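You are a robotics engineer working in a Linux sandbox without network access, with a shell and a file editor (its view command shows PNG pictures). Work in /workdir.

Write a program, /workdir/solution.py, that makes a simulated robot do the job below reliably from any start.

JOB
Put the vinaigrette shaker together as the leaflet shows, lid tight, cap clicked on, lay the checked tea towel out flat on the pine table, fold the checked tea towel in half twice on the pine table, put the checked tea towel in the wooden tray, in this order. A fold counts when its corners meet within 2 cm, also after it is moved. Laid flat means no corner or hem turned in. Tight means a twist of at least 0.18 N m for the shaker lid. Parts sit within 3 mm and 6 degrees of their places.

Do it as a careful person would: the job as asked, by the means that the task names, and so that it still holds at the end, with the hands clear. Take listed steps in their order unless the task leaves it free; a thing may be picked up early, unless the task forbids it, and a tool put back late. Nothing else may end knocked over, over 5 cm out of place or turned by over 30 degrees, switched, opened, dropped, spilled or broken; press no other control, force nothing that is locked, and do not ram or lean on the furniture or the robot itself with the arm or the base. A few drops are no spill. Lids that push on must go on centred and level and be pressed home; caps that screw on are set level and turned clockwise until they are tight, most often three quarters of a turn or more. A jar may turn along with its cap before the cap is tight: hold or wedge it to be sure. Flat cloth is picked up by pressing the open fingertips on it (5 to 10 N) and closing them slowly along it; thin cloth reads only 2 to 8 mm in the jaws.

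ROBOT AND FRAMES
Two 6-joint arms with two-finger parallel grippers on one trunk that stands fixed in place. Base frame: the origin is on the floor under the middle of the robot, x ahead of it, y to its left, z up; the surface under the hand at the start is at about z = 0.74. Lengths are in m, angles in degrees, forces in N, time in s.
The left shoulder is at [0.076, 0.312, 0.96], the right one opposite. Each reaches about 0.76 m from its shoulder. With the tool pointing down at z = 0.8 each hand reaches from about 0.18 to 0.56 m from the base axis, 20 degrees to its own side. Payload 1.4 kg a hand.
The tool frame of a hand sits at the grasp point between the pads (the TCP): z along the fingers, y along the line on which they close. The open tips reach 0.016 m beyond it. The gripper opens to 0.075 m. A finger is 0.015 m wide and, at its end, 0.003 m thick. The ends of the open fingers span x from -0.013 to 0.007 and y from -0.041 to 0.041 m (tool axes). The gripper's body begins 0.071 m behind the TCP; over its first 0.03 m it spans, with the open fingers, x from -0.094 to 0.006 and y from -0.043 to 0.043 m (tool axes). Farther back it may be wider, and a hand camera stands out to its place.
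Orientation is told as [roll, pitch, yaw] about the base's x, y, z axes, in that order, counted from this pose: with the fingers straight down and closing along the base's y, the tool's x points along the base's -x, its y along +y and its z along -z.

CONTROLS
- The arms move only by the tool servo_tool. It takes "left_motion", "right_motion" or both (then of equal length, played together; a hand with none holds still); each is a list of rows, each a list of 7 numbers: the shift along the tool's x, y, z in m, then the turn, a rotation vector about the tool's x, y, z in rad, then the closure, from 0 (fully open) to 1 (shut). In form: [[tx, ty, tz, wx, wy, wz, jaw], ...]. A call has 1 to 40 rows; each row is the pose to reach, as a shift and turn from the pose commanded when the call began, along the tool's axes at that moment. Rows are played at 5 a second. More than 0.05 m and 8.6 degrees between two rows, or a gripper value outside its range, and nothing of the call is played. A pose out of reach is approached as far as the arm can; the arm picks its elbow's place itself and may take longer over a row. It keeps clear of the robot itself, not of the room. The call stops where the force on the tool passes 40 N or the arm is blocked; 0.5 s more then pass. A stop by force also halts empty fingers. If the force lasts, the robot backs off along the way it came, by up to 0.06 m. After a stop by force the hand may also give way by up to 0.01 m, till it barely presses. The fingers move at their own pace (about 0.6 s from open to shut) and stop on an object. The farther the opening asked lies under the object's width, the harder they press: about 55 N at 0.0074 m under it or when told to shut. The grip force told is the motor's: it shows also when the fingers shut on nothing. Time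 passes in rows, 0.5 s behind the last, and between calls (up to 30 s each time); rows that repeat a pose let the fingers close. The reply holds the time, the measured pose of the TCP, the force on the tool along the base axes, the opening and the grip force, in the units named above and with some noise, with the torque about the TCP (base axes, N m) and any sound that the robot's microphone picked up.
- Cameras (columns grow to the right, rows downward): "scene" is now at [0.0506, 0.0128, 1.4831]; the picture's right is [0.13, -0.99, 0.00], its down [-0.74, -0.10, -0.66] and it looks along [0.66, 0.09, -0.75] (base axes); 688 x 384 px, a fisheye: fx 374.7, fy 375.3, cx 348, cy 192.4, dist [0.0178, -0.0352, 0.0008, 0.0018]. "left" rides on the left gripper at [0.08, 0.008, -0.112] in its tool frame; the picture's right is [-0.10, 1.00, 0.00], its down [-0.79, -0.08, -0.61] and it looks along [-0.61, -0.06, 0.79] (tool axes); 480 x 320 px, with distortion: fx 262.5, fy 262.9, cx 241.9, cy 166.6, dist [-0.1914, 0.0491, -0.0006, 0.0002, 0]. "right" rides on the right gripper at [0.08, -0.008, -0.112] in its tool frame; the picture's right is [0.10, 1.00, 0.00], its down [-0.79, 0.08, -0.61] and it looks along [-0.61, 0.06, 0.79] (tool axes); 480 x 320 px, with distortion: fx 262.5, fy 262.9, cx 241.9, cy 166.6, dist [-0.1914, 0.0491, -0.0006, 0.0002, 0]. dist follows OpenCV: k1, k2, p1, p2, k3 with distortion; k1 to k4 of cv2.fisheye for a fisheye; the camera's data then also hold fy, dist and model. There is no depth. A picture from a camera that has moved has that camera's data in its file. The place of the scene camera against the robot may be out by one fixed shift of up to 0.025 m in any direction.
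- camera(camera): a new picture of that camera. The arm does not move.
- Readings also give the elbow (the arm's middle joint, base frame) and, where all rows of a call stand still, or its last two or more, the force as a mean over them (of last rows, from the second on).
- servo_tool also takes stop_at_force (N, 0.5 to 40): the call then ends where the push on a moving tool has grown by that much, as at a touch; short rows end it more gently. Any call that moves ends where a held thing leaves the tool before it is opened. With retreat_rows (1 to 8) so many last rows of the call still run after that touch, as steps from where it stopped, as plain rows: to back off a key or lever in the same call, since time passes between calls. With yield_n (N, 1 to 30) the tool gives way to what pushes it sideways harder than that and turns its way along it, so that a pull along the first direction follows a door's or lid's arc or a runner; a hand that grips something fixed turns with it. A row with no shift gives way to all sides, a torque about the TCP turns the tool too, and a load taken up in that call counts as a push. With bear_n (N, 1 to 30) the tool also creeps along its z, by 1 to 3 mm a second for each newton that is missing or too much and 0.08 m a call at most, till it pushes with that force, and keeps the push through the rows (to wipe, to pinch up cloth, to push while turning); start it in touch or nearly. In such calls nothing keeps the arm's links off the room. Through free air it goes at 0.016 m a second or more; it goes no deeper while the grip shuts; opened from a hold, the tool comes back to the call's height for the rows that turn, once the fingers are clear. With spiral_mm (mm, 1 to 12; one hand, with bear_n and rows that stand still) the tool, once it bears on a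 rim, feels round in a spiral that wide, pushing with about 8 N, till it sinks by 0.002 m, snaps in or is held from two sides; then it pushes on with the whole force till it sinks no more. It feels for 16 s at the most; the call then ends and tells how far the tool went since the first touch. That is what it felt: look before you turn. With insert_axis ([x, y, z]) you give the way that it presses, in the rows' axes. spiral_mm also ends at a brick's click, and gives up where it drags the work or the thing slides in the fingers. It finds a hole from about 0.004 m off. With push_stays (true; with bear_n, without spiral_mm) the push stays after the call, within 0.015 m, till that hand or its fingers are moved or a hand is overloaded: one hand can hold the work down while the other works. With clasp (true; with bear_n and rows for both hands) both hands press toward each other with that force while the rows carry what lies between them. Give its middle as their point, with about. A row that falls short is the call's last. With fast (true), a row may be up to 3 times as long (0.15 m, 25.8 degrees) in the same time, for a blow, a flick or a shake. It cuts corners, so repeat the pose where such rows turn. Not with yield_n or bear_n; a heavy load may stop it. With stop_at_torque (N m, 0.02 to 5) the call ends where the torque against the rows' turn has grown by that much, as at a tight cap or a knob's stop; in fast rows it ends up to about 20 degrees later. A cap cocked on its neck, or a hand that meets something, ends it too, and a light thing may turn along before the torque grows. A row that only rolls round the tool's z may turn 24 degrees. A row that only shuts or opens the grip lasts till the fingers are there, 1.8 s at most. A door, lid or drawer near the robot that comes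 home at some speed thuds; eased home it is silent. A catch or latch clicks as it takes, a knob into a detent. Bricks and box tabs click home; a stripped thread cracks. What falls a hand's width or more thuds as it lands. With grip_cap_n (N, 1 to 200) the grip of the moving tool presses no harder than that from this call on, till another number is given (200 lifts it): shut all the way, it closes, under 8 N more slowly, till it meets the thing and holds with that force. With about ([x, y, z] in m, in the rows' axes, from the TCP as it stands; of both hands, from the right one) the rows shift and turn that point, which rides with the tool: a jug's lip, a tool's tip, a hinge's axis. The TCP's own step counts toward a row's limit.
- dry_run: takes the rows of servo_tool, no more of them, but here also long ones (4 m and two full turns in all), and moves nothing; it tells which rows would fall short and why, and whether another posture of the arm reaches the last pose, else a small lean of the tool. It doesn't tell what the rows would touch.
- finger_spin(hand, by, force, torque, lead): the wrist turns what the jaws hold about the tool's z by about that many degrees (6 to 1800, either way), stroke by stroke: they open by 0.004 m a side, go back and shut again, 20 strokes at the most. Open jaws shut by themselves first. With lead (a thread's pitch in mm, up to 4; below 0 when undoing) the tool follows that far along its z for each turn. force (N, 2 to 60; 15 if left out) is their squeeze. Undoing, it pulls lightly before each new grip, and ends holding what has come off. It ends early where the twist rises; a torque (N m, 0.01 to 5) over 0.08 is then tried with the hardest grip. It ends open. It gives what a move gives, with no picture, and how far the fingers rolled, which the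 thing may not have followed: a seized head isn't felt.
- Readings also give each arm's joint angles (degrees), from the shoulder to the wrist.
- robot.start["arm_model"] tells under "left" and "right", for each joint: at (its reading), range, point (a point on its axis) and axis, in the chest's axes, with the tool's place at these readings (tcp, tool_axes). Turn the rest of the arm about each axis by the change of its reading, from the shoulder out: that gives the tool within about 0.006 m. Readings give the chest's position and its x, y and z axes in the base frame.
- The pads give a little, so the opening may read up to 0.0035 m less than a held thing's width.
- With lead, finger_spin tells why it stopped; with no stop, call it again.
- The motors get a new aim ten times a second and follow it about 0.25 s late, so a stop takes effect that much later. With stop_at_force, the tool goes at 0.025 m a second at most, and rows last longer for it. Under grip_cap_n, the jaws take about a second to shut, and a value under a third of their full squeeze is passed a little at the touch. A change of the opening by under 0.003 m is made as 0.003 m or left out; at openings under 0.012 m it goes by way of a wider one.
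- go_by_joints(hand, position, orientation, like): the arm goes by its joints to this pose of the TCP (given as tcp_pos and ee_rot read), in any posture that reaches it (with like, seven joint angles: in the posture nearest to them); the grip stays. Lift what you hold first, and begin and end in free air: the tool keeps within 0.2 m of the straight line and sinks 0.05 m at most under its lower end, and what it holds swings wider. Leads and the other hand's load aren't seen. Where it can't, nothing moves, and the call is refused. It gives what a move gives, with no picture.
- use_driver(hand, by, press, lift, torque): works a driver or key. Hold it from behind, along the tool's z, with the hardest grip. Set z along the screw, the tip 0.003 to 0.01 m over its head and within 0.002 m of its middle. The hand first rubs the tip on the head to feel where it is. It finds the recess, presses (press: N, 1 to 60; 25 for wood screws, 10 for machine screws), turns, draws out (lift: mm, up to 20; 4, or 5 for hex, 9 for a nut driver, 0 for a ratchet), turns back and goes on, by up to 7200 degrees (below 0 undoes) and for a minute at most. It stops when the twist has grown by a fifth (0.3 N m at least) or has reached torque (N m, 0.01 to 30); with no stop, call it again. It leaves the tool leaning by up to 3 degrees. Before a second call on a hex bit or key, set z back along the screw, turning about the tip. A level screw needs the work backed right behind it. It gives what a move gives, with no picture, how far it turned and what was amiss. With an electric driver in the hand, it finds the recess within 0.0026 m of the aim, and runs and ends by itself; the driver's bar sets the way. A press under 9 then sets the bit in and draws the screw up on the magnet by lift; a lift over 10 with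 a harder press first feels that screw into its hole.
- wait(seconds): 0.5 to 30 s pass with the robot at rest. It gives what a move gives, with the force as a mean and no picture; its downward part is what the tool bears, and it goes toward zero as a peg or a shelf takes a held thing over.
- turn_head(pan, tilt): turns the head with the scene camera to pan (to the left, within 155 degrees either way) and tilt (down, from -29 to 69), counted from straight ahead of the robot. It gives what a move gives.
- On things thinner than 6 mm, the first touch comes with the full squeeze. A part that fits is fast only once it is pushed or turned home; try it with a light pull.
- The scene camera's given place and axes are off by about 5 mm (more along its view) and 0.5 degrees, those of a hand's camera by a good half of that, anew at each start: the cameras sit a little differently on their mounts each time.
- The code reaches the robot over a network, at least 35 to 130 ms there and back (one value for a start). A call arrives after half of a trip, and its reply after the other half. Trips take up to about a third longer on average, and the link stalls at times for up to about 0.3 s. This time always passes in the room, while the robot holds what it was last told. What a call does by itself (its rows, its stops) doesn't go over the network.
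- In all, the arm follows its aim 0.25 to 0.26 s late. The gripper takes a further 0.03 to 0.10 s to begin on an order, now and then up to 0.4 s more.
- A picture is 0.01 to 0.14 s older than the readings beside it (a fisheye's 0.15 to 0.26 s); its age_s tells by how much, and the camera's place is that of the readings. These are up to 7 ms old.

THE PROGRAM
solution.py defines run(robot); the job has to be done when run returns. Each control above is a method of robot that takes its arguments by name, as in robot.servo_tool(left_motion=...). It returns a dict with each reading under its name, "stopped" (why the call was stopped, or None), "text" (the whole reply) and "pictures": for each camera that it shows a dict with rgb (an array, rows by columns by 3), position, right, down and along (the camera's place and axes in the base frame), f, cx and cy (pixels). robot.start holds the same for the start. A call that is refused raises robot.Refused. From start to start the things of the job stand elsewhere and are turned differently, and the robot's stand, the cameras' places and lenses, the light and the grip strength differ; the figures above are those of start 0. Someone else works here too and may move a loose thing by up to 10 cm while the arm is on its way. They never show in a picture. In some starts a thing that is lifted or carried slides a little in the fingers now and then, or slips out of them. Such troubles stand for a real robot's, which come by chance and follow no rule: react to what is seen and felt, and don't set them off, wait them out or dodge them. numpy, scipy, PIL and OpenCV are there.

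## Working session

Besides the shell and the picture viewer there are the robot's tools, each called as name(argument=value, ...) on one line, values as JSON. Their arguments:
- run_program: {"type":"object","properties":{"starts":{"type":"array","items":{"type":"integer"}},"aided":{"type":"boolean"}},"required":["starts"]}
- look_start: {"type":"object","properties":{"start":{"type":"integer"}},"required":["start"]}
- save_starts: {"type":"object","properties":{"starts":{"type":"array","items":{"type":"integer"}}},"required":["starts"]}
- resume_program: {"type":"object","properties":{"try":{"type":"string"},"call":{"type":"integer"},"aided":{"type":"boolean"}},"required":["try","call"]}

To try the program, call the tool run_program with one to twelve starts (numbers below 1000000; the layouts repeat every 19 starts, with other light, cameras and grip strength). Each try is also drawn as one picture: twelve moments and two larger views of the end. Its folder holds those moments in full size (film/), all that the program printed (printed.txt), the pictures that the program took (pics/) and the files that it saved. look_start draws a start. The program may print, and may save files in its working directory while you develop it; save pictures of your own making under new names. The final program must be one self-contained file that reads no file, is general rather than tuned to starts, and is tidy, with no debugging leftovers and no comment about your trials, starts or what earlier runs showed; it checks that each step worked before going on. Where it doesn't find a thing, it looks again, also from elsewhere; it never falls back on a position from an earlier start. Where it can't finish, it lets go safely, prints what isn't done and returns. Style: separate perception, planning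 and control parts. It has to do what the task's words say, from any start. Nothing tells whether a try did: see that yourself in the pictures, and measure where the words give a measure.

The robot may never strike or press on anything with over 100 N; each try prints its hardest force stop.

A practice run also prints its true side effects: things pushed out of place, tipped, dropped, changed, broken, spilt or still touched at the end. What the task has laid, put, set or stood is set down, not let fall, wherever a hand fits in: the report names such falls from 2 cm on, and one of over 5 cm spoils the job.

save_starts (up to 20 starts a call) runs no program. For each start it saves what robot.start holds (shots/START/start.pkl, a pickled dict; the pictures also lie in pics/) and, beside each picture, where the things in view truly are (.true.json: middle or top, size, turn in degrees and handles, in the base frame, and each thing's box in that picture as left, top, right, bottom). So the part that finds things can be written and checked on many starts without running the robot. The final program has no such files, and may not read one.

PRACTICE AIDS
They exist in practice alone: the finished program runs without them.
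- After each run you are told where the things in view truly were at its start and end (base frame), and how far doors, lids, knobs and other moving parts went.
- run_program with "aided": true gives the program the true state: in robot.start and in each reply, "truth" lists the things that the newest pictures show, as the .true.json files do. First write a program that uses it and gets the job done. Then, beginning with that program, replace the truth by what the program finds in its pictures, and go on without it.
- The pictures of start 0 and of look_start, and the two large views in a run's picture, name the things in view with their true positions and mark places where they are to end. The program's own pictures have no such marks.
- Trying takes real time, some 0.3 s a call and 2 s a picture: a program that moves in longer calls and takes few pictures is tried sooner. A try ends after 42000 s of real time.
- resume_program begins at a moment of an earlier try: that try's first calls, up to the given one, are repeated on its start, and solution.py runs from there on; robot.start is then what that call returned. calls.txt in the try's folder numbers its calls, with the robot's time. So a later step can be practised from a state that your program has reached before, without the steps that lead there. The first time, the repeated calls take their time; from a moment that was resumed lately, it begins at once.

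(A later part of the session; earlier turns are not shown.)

run_program(starts=[304,306,307,308,309,311,312,316,317,319,320,321])

```text
start 304: the program ran to its end; ended at 1300 s after 597 calls; force stops 0; side effects: none; picture: runs/145_start304/film.png
truly, at the start (base frame, m): vinaigrette shaker middle [0.379, 0.209, 0.807], turned 16.0 degrees; strainer insert middle [0.478, 0.251, 0.754], turned 120.0 degrees; shaker lid middle [0.338, 0.304, 0.766], turned -9.0 degrees; spout cap middle [0.278, 0.161, 0.753], turned -159.0 degrees; checked tea towel middle [0.366, -0.056, 0.764], its own corners [[0.399, -0.111, 0.741], [0.241, -0.029, 0.741], [0.31, -0.112, 0.751], [0.552, -0.01, 0.741]], 16% lying open; pine table top [0.535, -0.1, 0.74], turned -90.0 degrees; linen tray top [0.347, -0.467, 0.745], turned -91.0 degrees; prep board middle [0.355, 0.25, 0.743], turned -92.0 degrees
truly, at the end (base frame, m): vinaigrette shaker middle [0.378, 0.45, 0.8], turned 79.0 degrees; shaker lid middle [0.378, 0.45, 0.862], turned -40.0 degrees; spout cap middle [0.378, 0.45, 0.878], turned -35.0 degrees; checked tea towel middle [0.347, -0.466, 0.749], its own corners [[0.245, -0.365, 0.747], [0.253, -0.358, 0.746], [0.246, -0.362, 0.75], [0.241, -0.367, 0.758]], 26% lying open; pine table top [0.535, -0.1, 0.74], turned -90.0 degrees; linen tray top [0.347, -0.467, 0.745], turned -91.0 degrees; wooden tray middle [0.347, -0.467, 0.755], turned -91.0 degrees; prep board middle [0.351, 0.259, 0.743], turned -94.0 degrees
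At 0 s: put the shaker together.
At 503 s: lay the towel out flat.
The towel lies flat: its outline is within 6 mm of a rectangle.
At 951 s: fold the towel twice.
The four corners lie within 12 mm of one another.
At 1164 s: put the towel in the tray.
The four corners lie within 4 mm of one another.
At 1271 s: slide the board back to its place.
The job is done.

start 306: the program ran to its end; ended at 2419 s after 1026 calls; force stops 0; side effects: none; picture: runs/145_start306/film.png
truly, at the start (base frame, m): vinaigrette shaker middle [0.562, 0.237, 0.768], turned 83.0 degrees; strainer insert middle [0.364, 0.342, 0.754], turned 13.0 degrees; shaker lid middle [0.264, 0.346, 0.766], turned -23.0 degrees; spout cap middle [0.333, 0.216, 0.755], turned -74.0 degrees; checked tea towel middle [0.435, -0.066, 0.766], its own corners [[0.465, -0.124, 0.741], [0.314, -0.036, 0.741], [0.35, -0.122, 0.741], [0.614, -0.011, 0.741]], 16% lying open; pine table top [0.535, -0.05, 0.74], turned -90.0 degrees; linen tray top [0.325, -0.364, 0.745], turned -98.0 degrees; prep board middle [0.36, 0.299, 0.743], turned -93.0 degrees; wooden tray middle [0.325, -0.364, 0.755], turned -98.0 degrees
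truly, at the end (base frame, m): vinaigrette shaker middle [0.335, 0.503, 0.8], turned 128.0 degrees; shaker lid middle [0.335, 0.503, 0.862], turned -114.0 degrees; spout cap middle [0.335, 0.503, 0.878], turned -25.0 degrees; checked tea towel middle [0.321, -0.364, 0.749], its own corners [[0.223, -0.257, 0.749], [0.237, -0.273, 0.748], [0.225, -0.255, 0.751], [0.217, -0.264, 0.752]], 26% lying open; pine table top [0.535, -0.05, 0.74], turned -90.0 degrees; linen tray top [0.325, -0.364, 0.745], turned -98.0 degrees; wooden tray middle [0.325, -0.364, 0.755], turned -98.0 degrees; prep board middle [0.362, 0.314, 0.743], turned -90.0 degrees
At 0 s: put the shaker together.
At 549 s: lay the towel out flat.
The towel lies flat: its outline is within 9 mm of a rectangle.
At 852 s: fold the towel twice.
Setback: the towel's far end does not lie down flat.
At 1093 s: lay the towel out flat.
The towel lies flat: its outline is within 9 mm of a rectangle.
At 2041 s: fold the towel twice.
The four corners lie within 9 mm of one another.
At 2278 s: put the towel in the tray.
The four corners lie within 13 mm of one another.
At 2392 s: slide the board back to its place.
The job is done.

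start 307: the program ran to its end; ended at 3175 s after 1412 calls; force stops 0; side effects: none; picture: runs/145_start307/film.png
truly, at the start (base frame, m): vinaigrette shaker middle [0.383, 0.075, 0.8], turned 28.0 degrees; strainer insert middle [0.372, 0.317, 0.754], turned -95.0 degrees; shaker lid middle [0.294, 0.274, 0.766], turned 91.0 degrees; spout cap middle [0.286, 0.131, 0.748], turned -99.0 degrees; checked tea towel middle [0.397, -0.12, 0.766], its own corners [[0.423, -0.182, 0.741], [0.279, -0.088, 0.741], [0.319, -0.183, 0.746], [0.595, -0.111, 0.741]], 15% lying open; pine table top [0.535, -0.1, 0.74], turned -90.0 degrees; linen tray top [0.35, -0.468, 0.745], turned -90.0 degrees; prep board middle [0.355, 0.25, 0.743], turned -90.0 degrees
truly, at the end (base frame, m): vinaigrette shaker middle [0.377, 0.451, 0.8], turned 113.0 degrees; shaker lid middle [0.377, 0.451, 0.862], turned 112.0 degrees; spout cap middle [0.377, 0.451, 0.878], turned -9.0 degrees; checked tea towel middle [0.353, -0.469, 0.749], its own corners [[0.48, -0.399, 0.746], [0.48, -0.395, 0.746], [0.475, -0.396, 0.758], [0.463, -0.405, 0.767]], 25% lying open; pine table top [0.535, -0.1, 0.74], turned -90.0 degrees; linen tray top [0.35, -0.468, 0.745], turned -90.0 degrees; wooden tray middle [0.35, -0.468, 0.755], turned -90.0 degrees; prep board middle [0.359, 0.262, 0.743], turned -91.0 degrees
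At 0 s: put the shaker together.
At 548 s: lay the towel out flat.
The towel lies flat: its outline is within 12 mm of a rectangle.
At 857 s: fold the towel twice.
The four corners lie within 11 mm of one another.
At 1075 s: put the towel in the tray.
Setback: the folds have come apart on the way into the tray.
At 1176 s: lay the towel out flat.
Setback: the towel is not where it was.
The towel lies flat: its outline is within 14 mm of a rectangle.
At 2812 s: fold the towel twice.
The four corners lie within 5 mm of one another.
At 3040 s: put the towel in the tray.
The four corners lie within 7 mm of one another.
At 3150 s: slide the board back to its place.
The job is done.

start 308: the program ran to its end; ended at 3853 s after 1609 calls; force stops 0; side effects: none; picture: runs/145_start308/film.png
truly, at the start (base frame, m): vinaigrette shaker middle [0.57, 0.222, 0.767], turned 89.0 degrees; strainer insert middle [0.386, 0.317, 0.754], turned -179.0 degrees; shaker lid middle [0.357, 0.236, 0.766], turned 172.0 degrees; spout cap middle [0.298, 0.166, 0.755], turned 30.0 degrees; checked tea towel middle [0.369, -0.174, 0.766], its own corners [[0.394, -0.236, 0.741], [0.241, -0.13, 0.741], [0.279, -0.227, 0.749], [0.556, -0.156, 0.741]], 17% lying open; pine table top [0.535, -0.1, 0.74], turned -90.0 degrees; linen tray top [0.345, -0.468, 0.745], turned -90.0 degrees; prep board middle [0.355, 0.25, 0.743], turned -90.0 degrees; wooden tray middle [0.345, -0.468, 0.755], turned -90.0 degrees
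truly, at the end (base frame, m): vinaigrette shaker middle [0.377, 0.45, 0.8], turned -148.0 degrees; shaker lid middle [0.377, 0.45, 0.862], turned 165.0 degrees; spout cap middle [0.377, 0.45, 0.878], turned 115.0 degrees; checked tea towel middle [0.344, -0.462, 0.749], its own corners [[0.46, -0.377, 0.748], [0.45, -0.39, 0.749], [0.464, -0.375, 0.749], [0.463, -0.389, 0.756]], 26% lying open; pine table top [0.535, -0.1, 0.74], turned -90.0 degrees; linen tray top [0.345, -0.468, 0.745], turned -90.0 degrees; wooden tray middle [0.345, -0.468, 0.755], turned -90.0 degrees; prep board middle [0.351, 0.256, 0.743], turned -87.0 degrees
At 0 s: put the shaker together.
At 580 s: lay the towel out flat.
The towel lies flat: its outline is within 13 mm of a rectangle.
At 2348 s: fold the towel twice.
Setback: the towel's far end does not lie down flat.
At 2605 s: lay the towel out flat.
The towel lies flat: its outline is within 12 mm of a rectangle.
At 3453 s: fold the towel twice.
The four corners lie within 17 mm of one another.
It may be that the corners of the second fold do not meet.
At 3710 s: put the towel in the tray.
The four corners lie within 16 mm of one another.
At 3824 s: slide the board back to its place.
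The job is done.

start 309: the program ran to its end; ended at 1256 s after 577 calls; force stops 0; side effects: none; picture: runs/145_start309/film.png
truly, at the start (base frame, m): vinaigrette shaker middle [0.568, 0.199, 0.767], turned 81.0 degrees; strainer insert middle [0.406, 0.342, 0.754], turned -126.0 degrees; shaker lid middle [0.308, 0.396, 0.764], turned -136.0 degrees; spout cap middle [0.326, 0.236, 0.755], turned -21.0 degrees; checked tea towel middle [0.372, -0.029, 0.764], its own corners [[0.402, -0.085, 0.741], [0.246, 0.004, 0.741], [0.295, -0.093, 0.743], [0.57, -0.007, 0.741]], 16% lying open; pine table top [0.535, -0.05, 0.74], turned -90.0 degrees; linen tray top [0.336, -0.437, 0.745], turned -99.0 degrees; prep board middle [0.36, 0.296, 0.743], turned -94.0 degrees
truly, at the end (base frame, m): vinaigrette shaker middle [0.337, 0.503, 0.8], turned 153.0 degrees; shaker lid middle [0.337, 0.503, 0.862], turned 117.0 degrees; spout cap middle [0.337, 0.503, 0.878], turned 28.0 degrees; checked tea towel middle [0.336, -0.432, 0.749], its own corners [[0.246, -0.318, 0.751], [0.252, -0.317, 0.754], [0.241, -0.324, 0.753], [0.243, -0.326, 0.759]], 26% lying open; pine table top [0.535, -0.05, 0.74], turned -90.0 degrees; linen tray top [0.336, -0.437, 0.745], turned -99.0 degrees; wooden tray middle [0.336, -0.437, 0.755], turned -99.0 degrees; prep board middle [0.359, 0.314, 0.743], turned -92.0 degrees
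At 0 s: put the shaker together.
Setback: stopped in row 7 (left hand): the held thing left the tool; the commanded pose is now the measured one.
At 620 s: lay the towel out flat.
The towel lies flat: its outline is within 7 mm of a rectangle.
At 916 s: fold the towel twice.
The four corners lie within 10 mm of one another.
At 1145 s: put the towel in the tray.
The four corners lie within 16 mm of one another.
At 1256 s: slide the board back to its place.
The job is done.

start 311: the program ran to its end; ended at 1998 s after 904 calls; force stops 0; side effects: none; picture: runs/145_start311/film.png
truly, at the start (base frame, m): vinaigrette shaker middle [0.412, 0.199, 0.807], turned 68.0 degrees; strainer insert middle [0.397, 0.331, 0.754], turned -109.0 degrees; shaker lid middle [0.308, 0.271, 0.766], turned 86.0 degrees; spout cap middle [0.28, 0.192, 0.753], turned -58.0 degrees; checked tea towel middle [0.34, -0.112, 0.767], its own corners [[0.363, -0.172, 0.741], [0.219, -0.064, 0.741], [0.258, -0.163, 0.745], [0.501, -0.062, 0.741]], 16% lying open; pine table top [0.535, -0.1, 0.74], turned -90.0 degrees; linen tray top [0.331, -0.417, 0.745], turned -102.0 degrees; prep board middle [0.312, 0.282, 0.743], turned -100.0 degrees; wooden tray middle [0.331, -0.417, 0.755], turned -102.0 degrees
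truly, at the end (base frame, m): vinaigrette shaker middle [0.377, 0.449, 0.8], turned -141.0 degrees; shaker lid middle [0.377, 0.449, 0.862], turned 101.0 degrees; spout cap middle [0.377, 0.449, 0.878], turned 96.0 degrees; checked tea towel middle [0.328, -0.413, 0.749], its own corners [[0.245, -0.296, 0.746], [0.246, -0.296, 0.748], [0.237, -0.297, 0.756], [0.235, -0.301, 0.758]], 26% lying open; pine table top [0.535, -0.1, 0.74], turned -90.0 degrees; linen tray top [0.331, -0.417, 0.745], turned -102.0 degrees; wooden tray middle [0.331, -0.417, 0.755], turned -102.0 degrees; prep board middle [0.312, 0.293, 0.743], turned -102.0 degrees
At 0 s: put the shaker together.
Setback: stopped in row 12 (left hand): the held thing left the tool; the commanded pose is now the measured one.
Setback: stopped in row 7 (left hand): the held thing left the tool; the commanded pose is now the measured one.
Setback: the cap does not stay upright.
At 1225 s: lay the towel out flat.
The towel lies flat: its outline is within 9 mm of a rectangle.
At 1590 s: fold the towel twice.
The four corners lie within 13 mm of one another.
At 1859 s: put the towel in the tray.
The four corners lie within 13 mm of one another.
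At 1971 s: slide the board back to its place.
The job is done.

start 312: the program ran to its end; ended at 1190 s after 557 calls; force stops 0; side effects: none; picture: runs/145_start312/film.png
truly, at the start (base frame, m): vinaigrette shaker middle [0.536, 0.106, 0.767], turned 39.0 degrees; strainer insert middle [0.457, 0.277, 0.754], turned -48.0 degrees; shaker lid middle [0.321, 0.347, 0.765], turned 180.0 degrees; spout cap middle [0.251, 0.076, 0.748], turned 106.0 degrees; checked tea towel middle [0.361, -0.098, 0.768], its own corners [[0.382, -0.158, 0.741], [0.245, -0.047, 0.741], [0.283, -0.144, 0.752], [0.552, -0.066, 0.741]], 16% lying open; pine table top [0.535, -0.1, 0.74], turned -90.0 degrees; linen tray top [0.34, -0.494, 0.745], turned -97.0 degrees; prep board middle [0.362, 0.258, 0.743], turned -88.0 degrees
truly, at the end (base frame, m): vinaigrette shaker middle [0.379, 0.449, 0.8], turned -143.0 degrees; shaker lid middle [0.379, 0.449, 0.862], turned 68.0 degrees; spout cap middle [0.379, 0.449, 0.878], turned -150.0 degrees; checked tea towel middle [0.342, -0.492, 0.748], its own corners [[0.254, -0.379, 0.746], [0.256, -0.374, 0.749], [0.252, -0.374, 0.749], [0.248, -0.379, 0.752]], 26% lying open; pine table top [0.535, -0.1, 0.74], turned -90.0 degrees; linen tray top [0.34, -0.494, 0.745], turned -97.0 degrees; wooden tray middle [0.34, -0.494, 0.755], turned -97.0 degrees; prep board middle [0.362, 0.258, 0.743], turned -88.0 degrees
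At 0 s: put the shaker together.
At 570 s: lay the towel out flat.
The towel lies flat: its outline is within 5 mm of a rectangle.
At 830 s: fold the towel twice.
The four corners lie within 15 mm of one another.
At 1082 s: put the towel in the tray.
The four corners lie within 8 mm of one another.
At 1190 s: slide the board back to its place.
The job is done.

start 316: the program ran to its end; ended at 1283 s after 589 calls; force stops 0; side effects: none; picture: runs/145_start316/film.png
truly, at the start (base frame, m): vinaigrette shaker middle [0.509, 0.074, 0.767], turned -155.0 degrees; strainer insert middle [0.448, 0.303, 0.754], turned 159.0 degrees; shaker lid middle [0.282, 0.337, 0.766], turned -8.0 degrees; spout cap middle [0.346, 0.157, 0.753], turned 35.0 degrees; checked tea towel middle [0.399, -0.081, 0.766], its own corners [[0.431, -0.139, 0.741], [0.279, -0.05, 0.741], [0.314, -0.144, 0.741], [0.57, -0.023, 0.741]], 16% lying open; pine table top [0.535, -0.1, 0.74], turned -90.0 degrees; linen tray top [0.352, -0.455, 0.745], turned -83.0 degrees; prep board middle [0.36, 0.251, 0.743], turned -91.0 degrees; wooden tray middle [0.352, -0.455, 0.755], turned -83.0 degrees
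truly, at the end (base frame, m): vinaigrette shaker middle [0.376, 0.453, 0.8], turned -127.0 degrees; shaker lid middle [0.376, 0.453, 0.862], turned -99.0 degrees; spout cap middle [0.376, 0.453, 0.878], turned 151.0 degrees; checked tea towel middle [0.362, -0.455, 0.749], its own corners [[0.471, -0.358, 0.754], [0.474, -0.364, 0.764], [0.472, -0.359, 0.748], [0.465, -0.357, 0.753]], 25% lying open; pine table top [0.535, -0.1, 0.74], turned -90.0 degrees; linen tray top [0.352, -0.455, 0.745], turned -83.0 degrees; wooden tray middle [0.352, -0.455, 0.755], turned -83.0 degrees; prep board middle [0.36, 0.262, 0.743], turned -87.0 degrees
At 0 s: put the shaker together.
At 585 s: lay the towel out flat.
The towel lies flat: its outline is within 9 mm of a rectangle.
At 922 s: fold the towel twice.
The four corners lie within 14 mm of one another.
At 1172 s: put the towel in the tray.
The four corners lie within 11 mm of one another.
At 1257 s: slide the board back to its place.
The job is done.

start 317: the program ran to its end; ended at 1765 s after 772 calls; force stops 0; side effects: none; picture: runs/145_start317/film.png
truly, at the start (base frame, m): vinaigrette shaker middle [0.437, 0.268, 0.807], turned -147.0 degrees; strainer insert middle [0.399, 0.439, 0.753], turned 103.0 degrees; shaker lid middle [0.306, 0.414, 0.766], turned -23.0 degrees; spout cap middle [0.327, 0.158, 0.748], turned -173.0 degrees; checked tea towel middle [0.364, -0.018, 0.769], its own corners [[0.379, -0.076, 0.741], [0.249, 0.04, 0.741], [0.273, -0.06, 0.753], [0.561, -0.004, 0.741]], 16% lying open; pine table top [0.535, 0.0, 0.74], turned -90.0 degrees; linen tray top [0.329, -0.378, 0.745], turned -81.0 degrees; prep board middle [0.355, 0.35, 0.743], turned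 -90.0 degrees; wooden tray middle [0.329, -0.378, 0.755], turned -81.0 degrees
truly, at the end (base frame, m): vinaigrette shaker middle [0.309, 0.545, 0.8], turned -80.0 degrees; shaker lid middle [0.309, 0.545, 0.862], turned -62.0 degrees; spout cap middle [0.309, 0.545, 0.878], turned -99.0 degrees; checked tea towel middle [0.33, -0.375, 0.749], its own corners [[0.208, -0.299, 0.747], [0.216, -0.295, 0.753], [0.204, -0.298, 0.749], [0.201, -0.301, 0.758]], 26% lying open; pine table top [0.535, 0.0, 0.74], turned -90.0 degrees; linen tray top [0.329, -0.378, 0.745], turned -81.0 degrees; wooden tray middle [0.329, -0.378, 0.755], turned -81.0 degrees; prep board middle [0.353, 0.362, 0.743], turned -87.0 degrees
At 0 s: put the shaker together.
At 505 s: lay the towel out flat.
The towel lies flat: its outline is within 6 mm of a rectangle.
At 1333 s: fold the towel twice.
The four corners lie within 4 mm of one another.
At 1631 s: put the towel in the tray.
The four corners lie within 3 mm of one another.
At 1738 s: slide the board back to its place.
The job is done.

start 319: the program ran to its end; ended at 1140 s after 528 calls; force stops 0; side effects: none; picture: runs/145_start319/film.png
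truly, at the start (base frame, m): vinaigrette shaker middle [0.51, 0.137, 0.8], turned -5.0 degrees; strainer insert middle [0.44, 0.343, 0.754], turned -102.0 degrees; shaker lid middle [0.313, 0.318, 0.766], turned -173.0 degrees; spout cap middle [0.289, 0.113, 0.748], turned 113.0 degrees; checked tea towel middle [0.403, -0.118, 0.764], its own corners [[0.426, -0.178, 0.741], [0.28, -0.075, 0.741], [0.32, -0.17, 0.75], [0.581, -0.079, 0.741]], 17% lying open; pine table top [0.535, -0.1, 0.74], turned -90.0 degrees; linen tray top [0.357, -0.484, 0.745], turned -79.0 degrees; prep board middle [0.344, 0.274, 0.743], turned -79.0 degrees; wooden tray middle [0.357, -0.484, 0.755], turned -79.0 degrees
truly, at the end (base frame, m): vinaigrette shaker middle [0.379, 0.451, 0.8], turned -40.0 degrees; shaker lid middle [0.379, 0.451, 0.862], turned 152.0 degrees; spout cap middle [0.379, 0.451, 0.878], turned -173.0 degrees; checked tea towel middle [0.363, -0.48, 0.749], its own corners [[0.24, -0.406, 0.747], [0.241, -0.4, 0.749], [0.246, -0.401, 0.751], [0.244, -0.405, 0.757]], 25% lying open; pine table top [0.535, -0.1, 0.74], turned -90.0 degrees; linen tray top [0.357, -0.484, 0.745], turned -79.0 degrees; wooden tray middle [0.357, -0.484, 0.755], turned -79.0 degrees; prep board middle [0.343, 0.281, 0.743], turned -77.0 degrees
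At 0 s: put the shaker together.
At 502 s: lay the towel out flat.
The towel lies flat: its outline is within 10 mm of a rectangle.
At 812 s: fold the towel twice.
The four corners lie within 10 mm of one another.
At 1031 s: put the towel in the tray.
The four corners lie within 8 mm of one another.
At 1115 s: slide the board back to its place.
The job is done.

start 320: the program ran to its end; ended at 4390 s after 1709 calls; force stops 0; side effects: none; picture: runs/145_start320/film.png
truly, at the start (base frame, m): vinaigrette shaker middle [0.387, -0.028, 0.8], turned 142.0 degrees; strainer insert middle [0.367, 0.234, 0.754], turned -14.0 degrees; shaker lid middle [0.485, 0.213, 0.764], turned -16.0 degrees; spout cap middle [0.331, 0.096, 0.755], turned 177.0 degrees; checked tea towel middle [0.419, -0.219, 0.763], its own corners [[0.443, -0.276, 0.741], [0.299, -0.169, 0.741], [0.334, -0.27, 0.749], [0.609, -0.188, 0.742]], 17% lying open; pine table top [0.535, -0.2, 0.74], turned -90.0 degrees; linen tray top [0.335, -0.552, 0.745], turned -80.0 degrees; prep board middle [0.353, 0.152, 0.743], turned -91.0 degrees; wooden tray middle [0.335, -0.552, 0.755], turned -80.0 degrees
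truly, at the end (base frame, m): vinaigrette shaker middle [0.407, 0.349, 0.8], turned 119.0 degrees; shaker lid middle [0.407, 0.349, 0.862], turned -75.0 degrees; spout cap middle [0.407, 0.349, 0.878], turned -140.0 degrees; checked tea towel middle [0.339, -0.139, 0.747], its own corners [[0.362, -0.282, 0.741], [0.547, 0.035, 0.755], [0.237, 0.067, 0.744], [0.228, -0.286, 0.743]], 60% lying open; pine table top [0.535, -0.2, 0.74], turned -90.0 degrees; linen tray top [0.335, -0.552, 0.745], turned -80.0 degrees; wooden tray middle [0.335, -0.552, 0.755], turned -80.0 degrees; prep board middle [0.351, 0.197, 0.743], turned -89.0 degrees
At 0 s: put the shaker together.
At 521 s: lay the towel out flat.
Setback: the right hand has no hold on the towel.
The towel lies flat: its outline is within 12 mm of a rectangle.
At 2717 s: fold the towel twice.
The four corners lie within 9 mm of one another.
At 2999 s: put the towel in the tray.
The four corners lie within 23 mm of one another.
Setback: the corners have parted on the way into the tray.
At 3097 s: lay the towel out flat.
Setback: the towel's lowest corner is out of reach.
Setback: the right hand has no hold on the towel.
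Setback: the left hand has no hold on the towel.
Stopped, as the towel does not come to lie flat. Not done: lay the towel out flat; fold the towel twice; put the towel in the tray; slide the board back to its place.

start 321: the program ran to its end; ended at 1670 s after 747 calls; force stops 0; side effects: none; picture: runs/145_start321/film.png
truly, at the start (base frame, m): vinaigrette shaker middle [0.412, 0.078, 0.767], turned -9.0 degrees; strainer insert middle [0.419, 0.279, 0.754], turned 81.0 degrees; shaker lid middle [0.32, 0.309, 0.766], turned -132.0 degrees; spout cap middle [0.344, 0.199, 0.755], turned 171.0 degrees; checked tea towel middle [0.355, -0.07, 0.765], its own corners [[0.375, -0.129, 0.741], [0.243, -0.02, 0.741], [0.276, -0.127, 0.746], [0.555, -0.071, 0.741]], 18% lying open; linen tray top [0.349, -0.45, 0.745], turned -76.0 degrees; prep board middle [0.355, 0.25, 0.743], turned -90.0 degrees
truly, at the end (base frame, m): vinaigrette shaker middle [0.378, 0.449, 0.8], turned 125.0 degrees; shaker lid middle [0.378, 0.449, 0.862], turned -103.0 degrees; spout cap middle [0.378, 0.449, 0.878], turned -149.0 degrees; checked tea towel middle [0.358, -0.444, 0.749], its own corners [[0.227, -0.379, 0.746], [0.23, -0.378, 0.756], [0.229, -0.378, 0.758], [0.234, -0.382, 0.76]], 26% lying open; pine table top [0.535, -0.1, 0.74], turned -90.0 degrees; linen tray top [0.349, -0.45, 0.745], turned -76.0 degrees; wooden tray middle [0.349, -0.45, 0.755], turned -76.0 degrees; prep board middle [0.354, 0.264, 0.743], turned -87.0 degrees
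At 0 s: put the shaker together.
Setback: stopped in row 2 (left hand): the held thing left the tool; the commanded pose is now the measured one.
Setback: stopped in row 21 (left hand): the held thing left the tool; the commanded pose is now the measured one.
Setback: there is no way to take the bottle.
At 1051 s: lay the towel out flat.
The towel lies flat: its outline is within 5 mm of a rectangle.
At 1329 s: fold the towel twice.
The four corners lie within 9 mm of one another.
At 1558 s: put the towel in the tray.
The four corners lie within 7 mm of one another.
At 1644 s: slide the board back to its place.
The job is done.
```

```bash
cd /workdir/dev; cp -r src src_bak_145; cp ../solution.py solution_145.py; python3 - <<'E'
import numpy as np, itertools
D={304:[[0.245,-0.365,0.747],[0.253,-0.358,0.746],[0.246,-0.362,0.75],[0.241,-0.367,0.758]],
306:[[0.223,-0.257,0.749],[0.237,-0.273,0.748],[0.225,-0.255,0.751],[0.217,-0.264,0.752]],
307:[[0.48,-0.399,0.746],[0.48,-0.395,0.746],[0.475,-0.396,0.758],[0.463,-0.405,0.767]],
308:[[0.46,-0.377,0.748],[0.45,-0.39,0.749],[0.464,-0.375,0.749],[0.463,-0.389,0.756]],
309:[[0.246,-0.318,0.751],[0.252,-0.317,0.754],[0.241,-0.324,0.753],[0.243,-0.326,0.759]],
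311:[[0.245,-0.296,0.746],[0.246,-0.296,0.748],[0.237,-0.297,0.756],[0.235,-0.301,0.758]],
312:[[0.254,-0.379,0.746],[0.256,-0.374,0.749],[0.252,-0.374,0.749],[0.248,-0.379,0.752]],
316:[[0.471,-0.358,0.754],[0.474,-0.364,0.764],[0.472,-0.359,0.748],[0.465,-0.357,0.753]],
317:[[0.208,-0.299,0.747],[0.216,-0.295,0.753],[0.204,-0.298,0.749],[0.201,-0.301,0.758]],
319:[[0.24,-0.406,0.747],[0.241,-0.4,0.749],[0.246,-0.401,0.751],[0.244,-0.405,0.757]],
321:[[0.227,-0.379,0.746],[0.23,-0.378,0.756],[0.229,-0.378,0.758],[0.234,-0.382,0.76]]}
for s,c in D.items():
    c=np.array(c)*1000; P=list(itertools.combinations(range(4),2))
    print(s,'xy max %.1f'%max(np.linalg.norm((c[i]-c[j])[:2]) for i,j in P),'3d max %.1f'%max(np.linalg.norm(c[i]-c[j]) for i,j in P),{f'{i}{j}':round(float(np.linalg.norm(c[i]-c[j]))) for i,j in P})
E
for s in 306 307 308 320; do echo $s $(ls ../runs/145_start$s/pics | grep png | sort -n | tail -6 | tr '\n' ' '); done; head -3 ../runs/145_start307/calls.txt; awk '$0~/camera/' ../runs/145_start307/calls.txt | grep -E " 1(0[6-9]|1[0-8])[0-9]\." | head -20
```

```text
304 xy max 15.0 3d max 19.2 {'01': 11, '02': 4, '03': 12, '12': 9, '13': 19, '23': 11}
306 xy max 21.9 3d max 22.3 {'01': 21, '02': 3, '03': 10, '12': 22, '13': 22, '23': 12}
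307 xy max 19.7 3d max 28.8 {'01': 4, '02': 13, '03': 28, '12': 13, '13': 29, '23': 17}
308 xy max 20.5 3d max 20.5 {'01': 16, '02': 5, '03': 15, '12': 21, '13': 15, '23': 16}
309 xy max 13.0 3d max 13.7 {'01': 7, '02': 8, '03': 12, '12': 13, '13': 14, '23': 7}
311 xy max 12.1 3d max 16.4 {'01': 2, '02': 13, '03': 16, '12': 12, '13': 16, '23': 5}
312 xy max 9.4 3d max 9.9 {'01': 6, '02': 6, '03': 8, '12': 4, '13': 10, '23': 7}
316 xy max 11.4 3d max 16.9 {'01': 12, '02': 6, '03': 6, '12': 17, '13': 16, '23': 9}
317 xy max 16.2 3d max 16.9 {'01': 11, '02': 5, '03': 13, '12': 13, '13': 17, '23': 10}
319 xy max 7.8 3d max 10.8 {'01': 6, '02': 9, '03': 11, '12': 5, '13': 10, '23': 7}
321 xy max 7.6 3d max 15.9 {'01': 10, '02': 12, '03': 16, '12': 2, '13': 7, '23': 7}
306 1031_scene.png 1043_scene.png 1058_scene.png 1060_right.png 1063_scene.png 1076_scene.png
307 1415_scene.png 1427_scene.png 1442_scene.png 1444_right.png 1447_scene.png 1460_scene.png
308 1609_scene.png 1622_scene.png 1638_scene.png 1640_right.png 1643_scene.png 1656_scene.png
320 1723_left.png 1739_scene.png 1742_scene.png 1745_scene.png 1749_scene.png 1758_scene.png
1 3.8 s servo_tool
2 5.0 s turn_head
3 5.1 s camera
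509 1064.1 s camera
511 1069.5 s camera
514 1074.8 s camera
525 1105.5 s camera
537 1132.7 s camera
552 1169.8 s camera
557 1176.5 s camera
558 1177.1 s camera
560 1184.2 s camera
```

save_starts(starts=[0])

```text
shots/0: start.pkl, pics/000_scene.true.json, pics/000_right.true.json, pics/000_left.true.json
```

```bash
cd /workdir/dev; cat > w9.py <<'E'
import glob,cv2,mont,numpy as np,os
ims=[]
for s in (306,307,308,304):
    fs=sorted(glob.glob(f'/workdir/runs/145_start{s}/pics/*.png'),key=lambda f:int(os.path.basename(f).split('_')[0]))
    hs=[f for f in fs if 'scene' not in f][-3:]
    for f in hs:
        im=cv2.imread(f)[...,::-1].astype(np.float32); im=np.ascontiguousarray(np.clip(im*235/np.percentile(im,99),0,255).astype(np.uint8)[20:260,70:430]); im=cv2.resize(im,None,fx=1.45,fy=1.45,interpolation=cv2.INTER_CUBIC)
        cv2.putText(im,f'{s} {os.path.basename(f)[:-4]}',(4,20),0,0.6,(0,0,255),2); ims.append(im)
mont.mont(ims,'/workdir/view/a.png',3,1.0)
E
timeout 60 python3 w9.py
```

```text
(no output)
```

View /workdir/view/a.png

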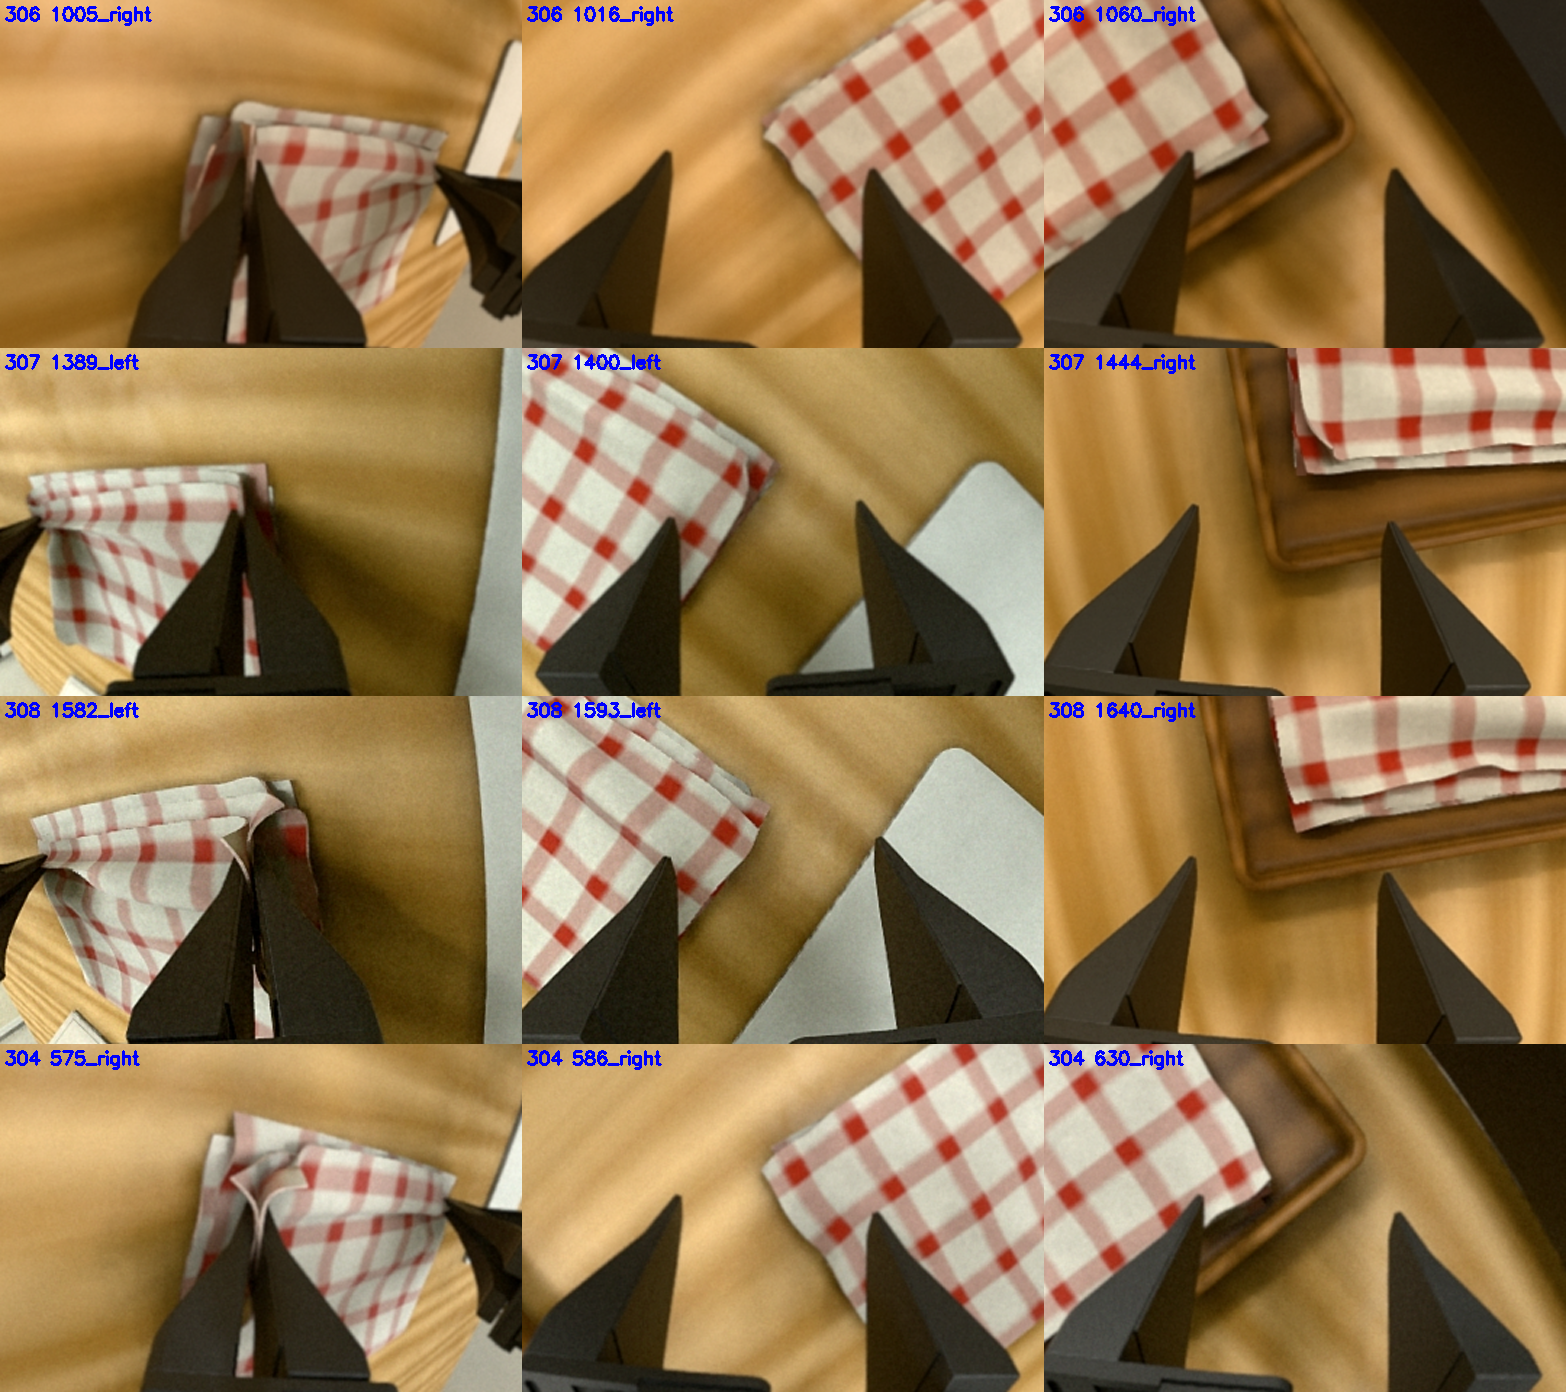

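save_starts(starts=[0])

```text
shots/0: start.pkl, pics/000_scene.true.json, pics/000_right.true.json, pics/000_left.true.json
```

```bash
cd /workdir/dev; ls src; wc -l src/* ../solution.py; grep -n "PATIENCE" -r src | head -20; cmp ../solution.py solution_145.py && echo same
```

```text
10_geometry.py
20_view.py
22_calibration.py
23_layout.py
24_parts.py
26_cloth.py
30_planning.py
32_cloth_planning.py
40_control.py
50_job.py
52_shaker.py
60_towel.py
62_folds.py
64_stow.py
70_run.py
   237 src/10_geometry.py
   257 src/20_view.py
   104 src/22_calibration.py
    88 src/23_layout.py
   423 src/24_parts.py
   330 src/26_cloth.py
   362 src/30_planning.py
   398 src/32_cloth_planning.py
   288 src/40_control.py
    56 src/50_job.py
   401 src/52_shaker.py
   556 src/60_towel.py
   280 src/62_folds.py
   115 src/64_stow.py
    65 src/70_run.py
  3884 ../solution.py
  7844 total
src/40_control.py:96:    PATIENCE = 4300
src/40_control.py:120:        return self.time + seconds < self.PATIENCE
same
```

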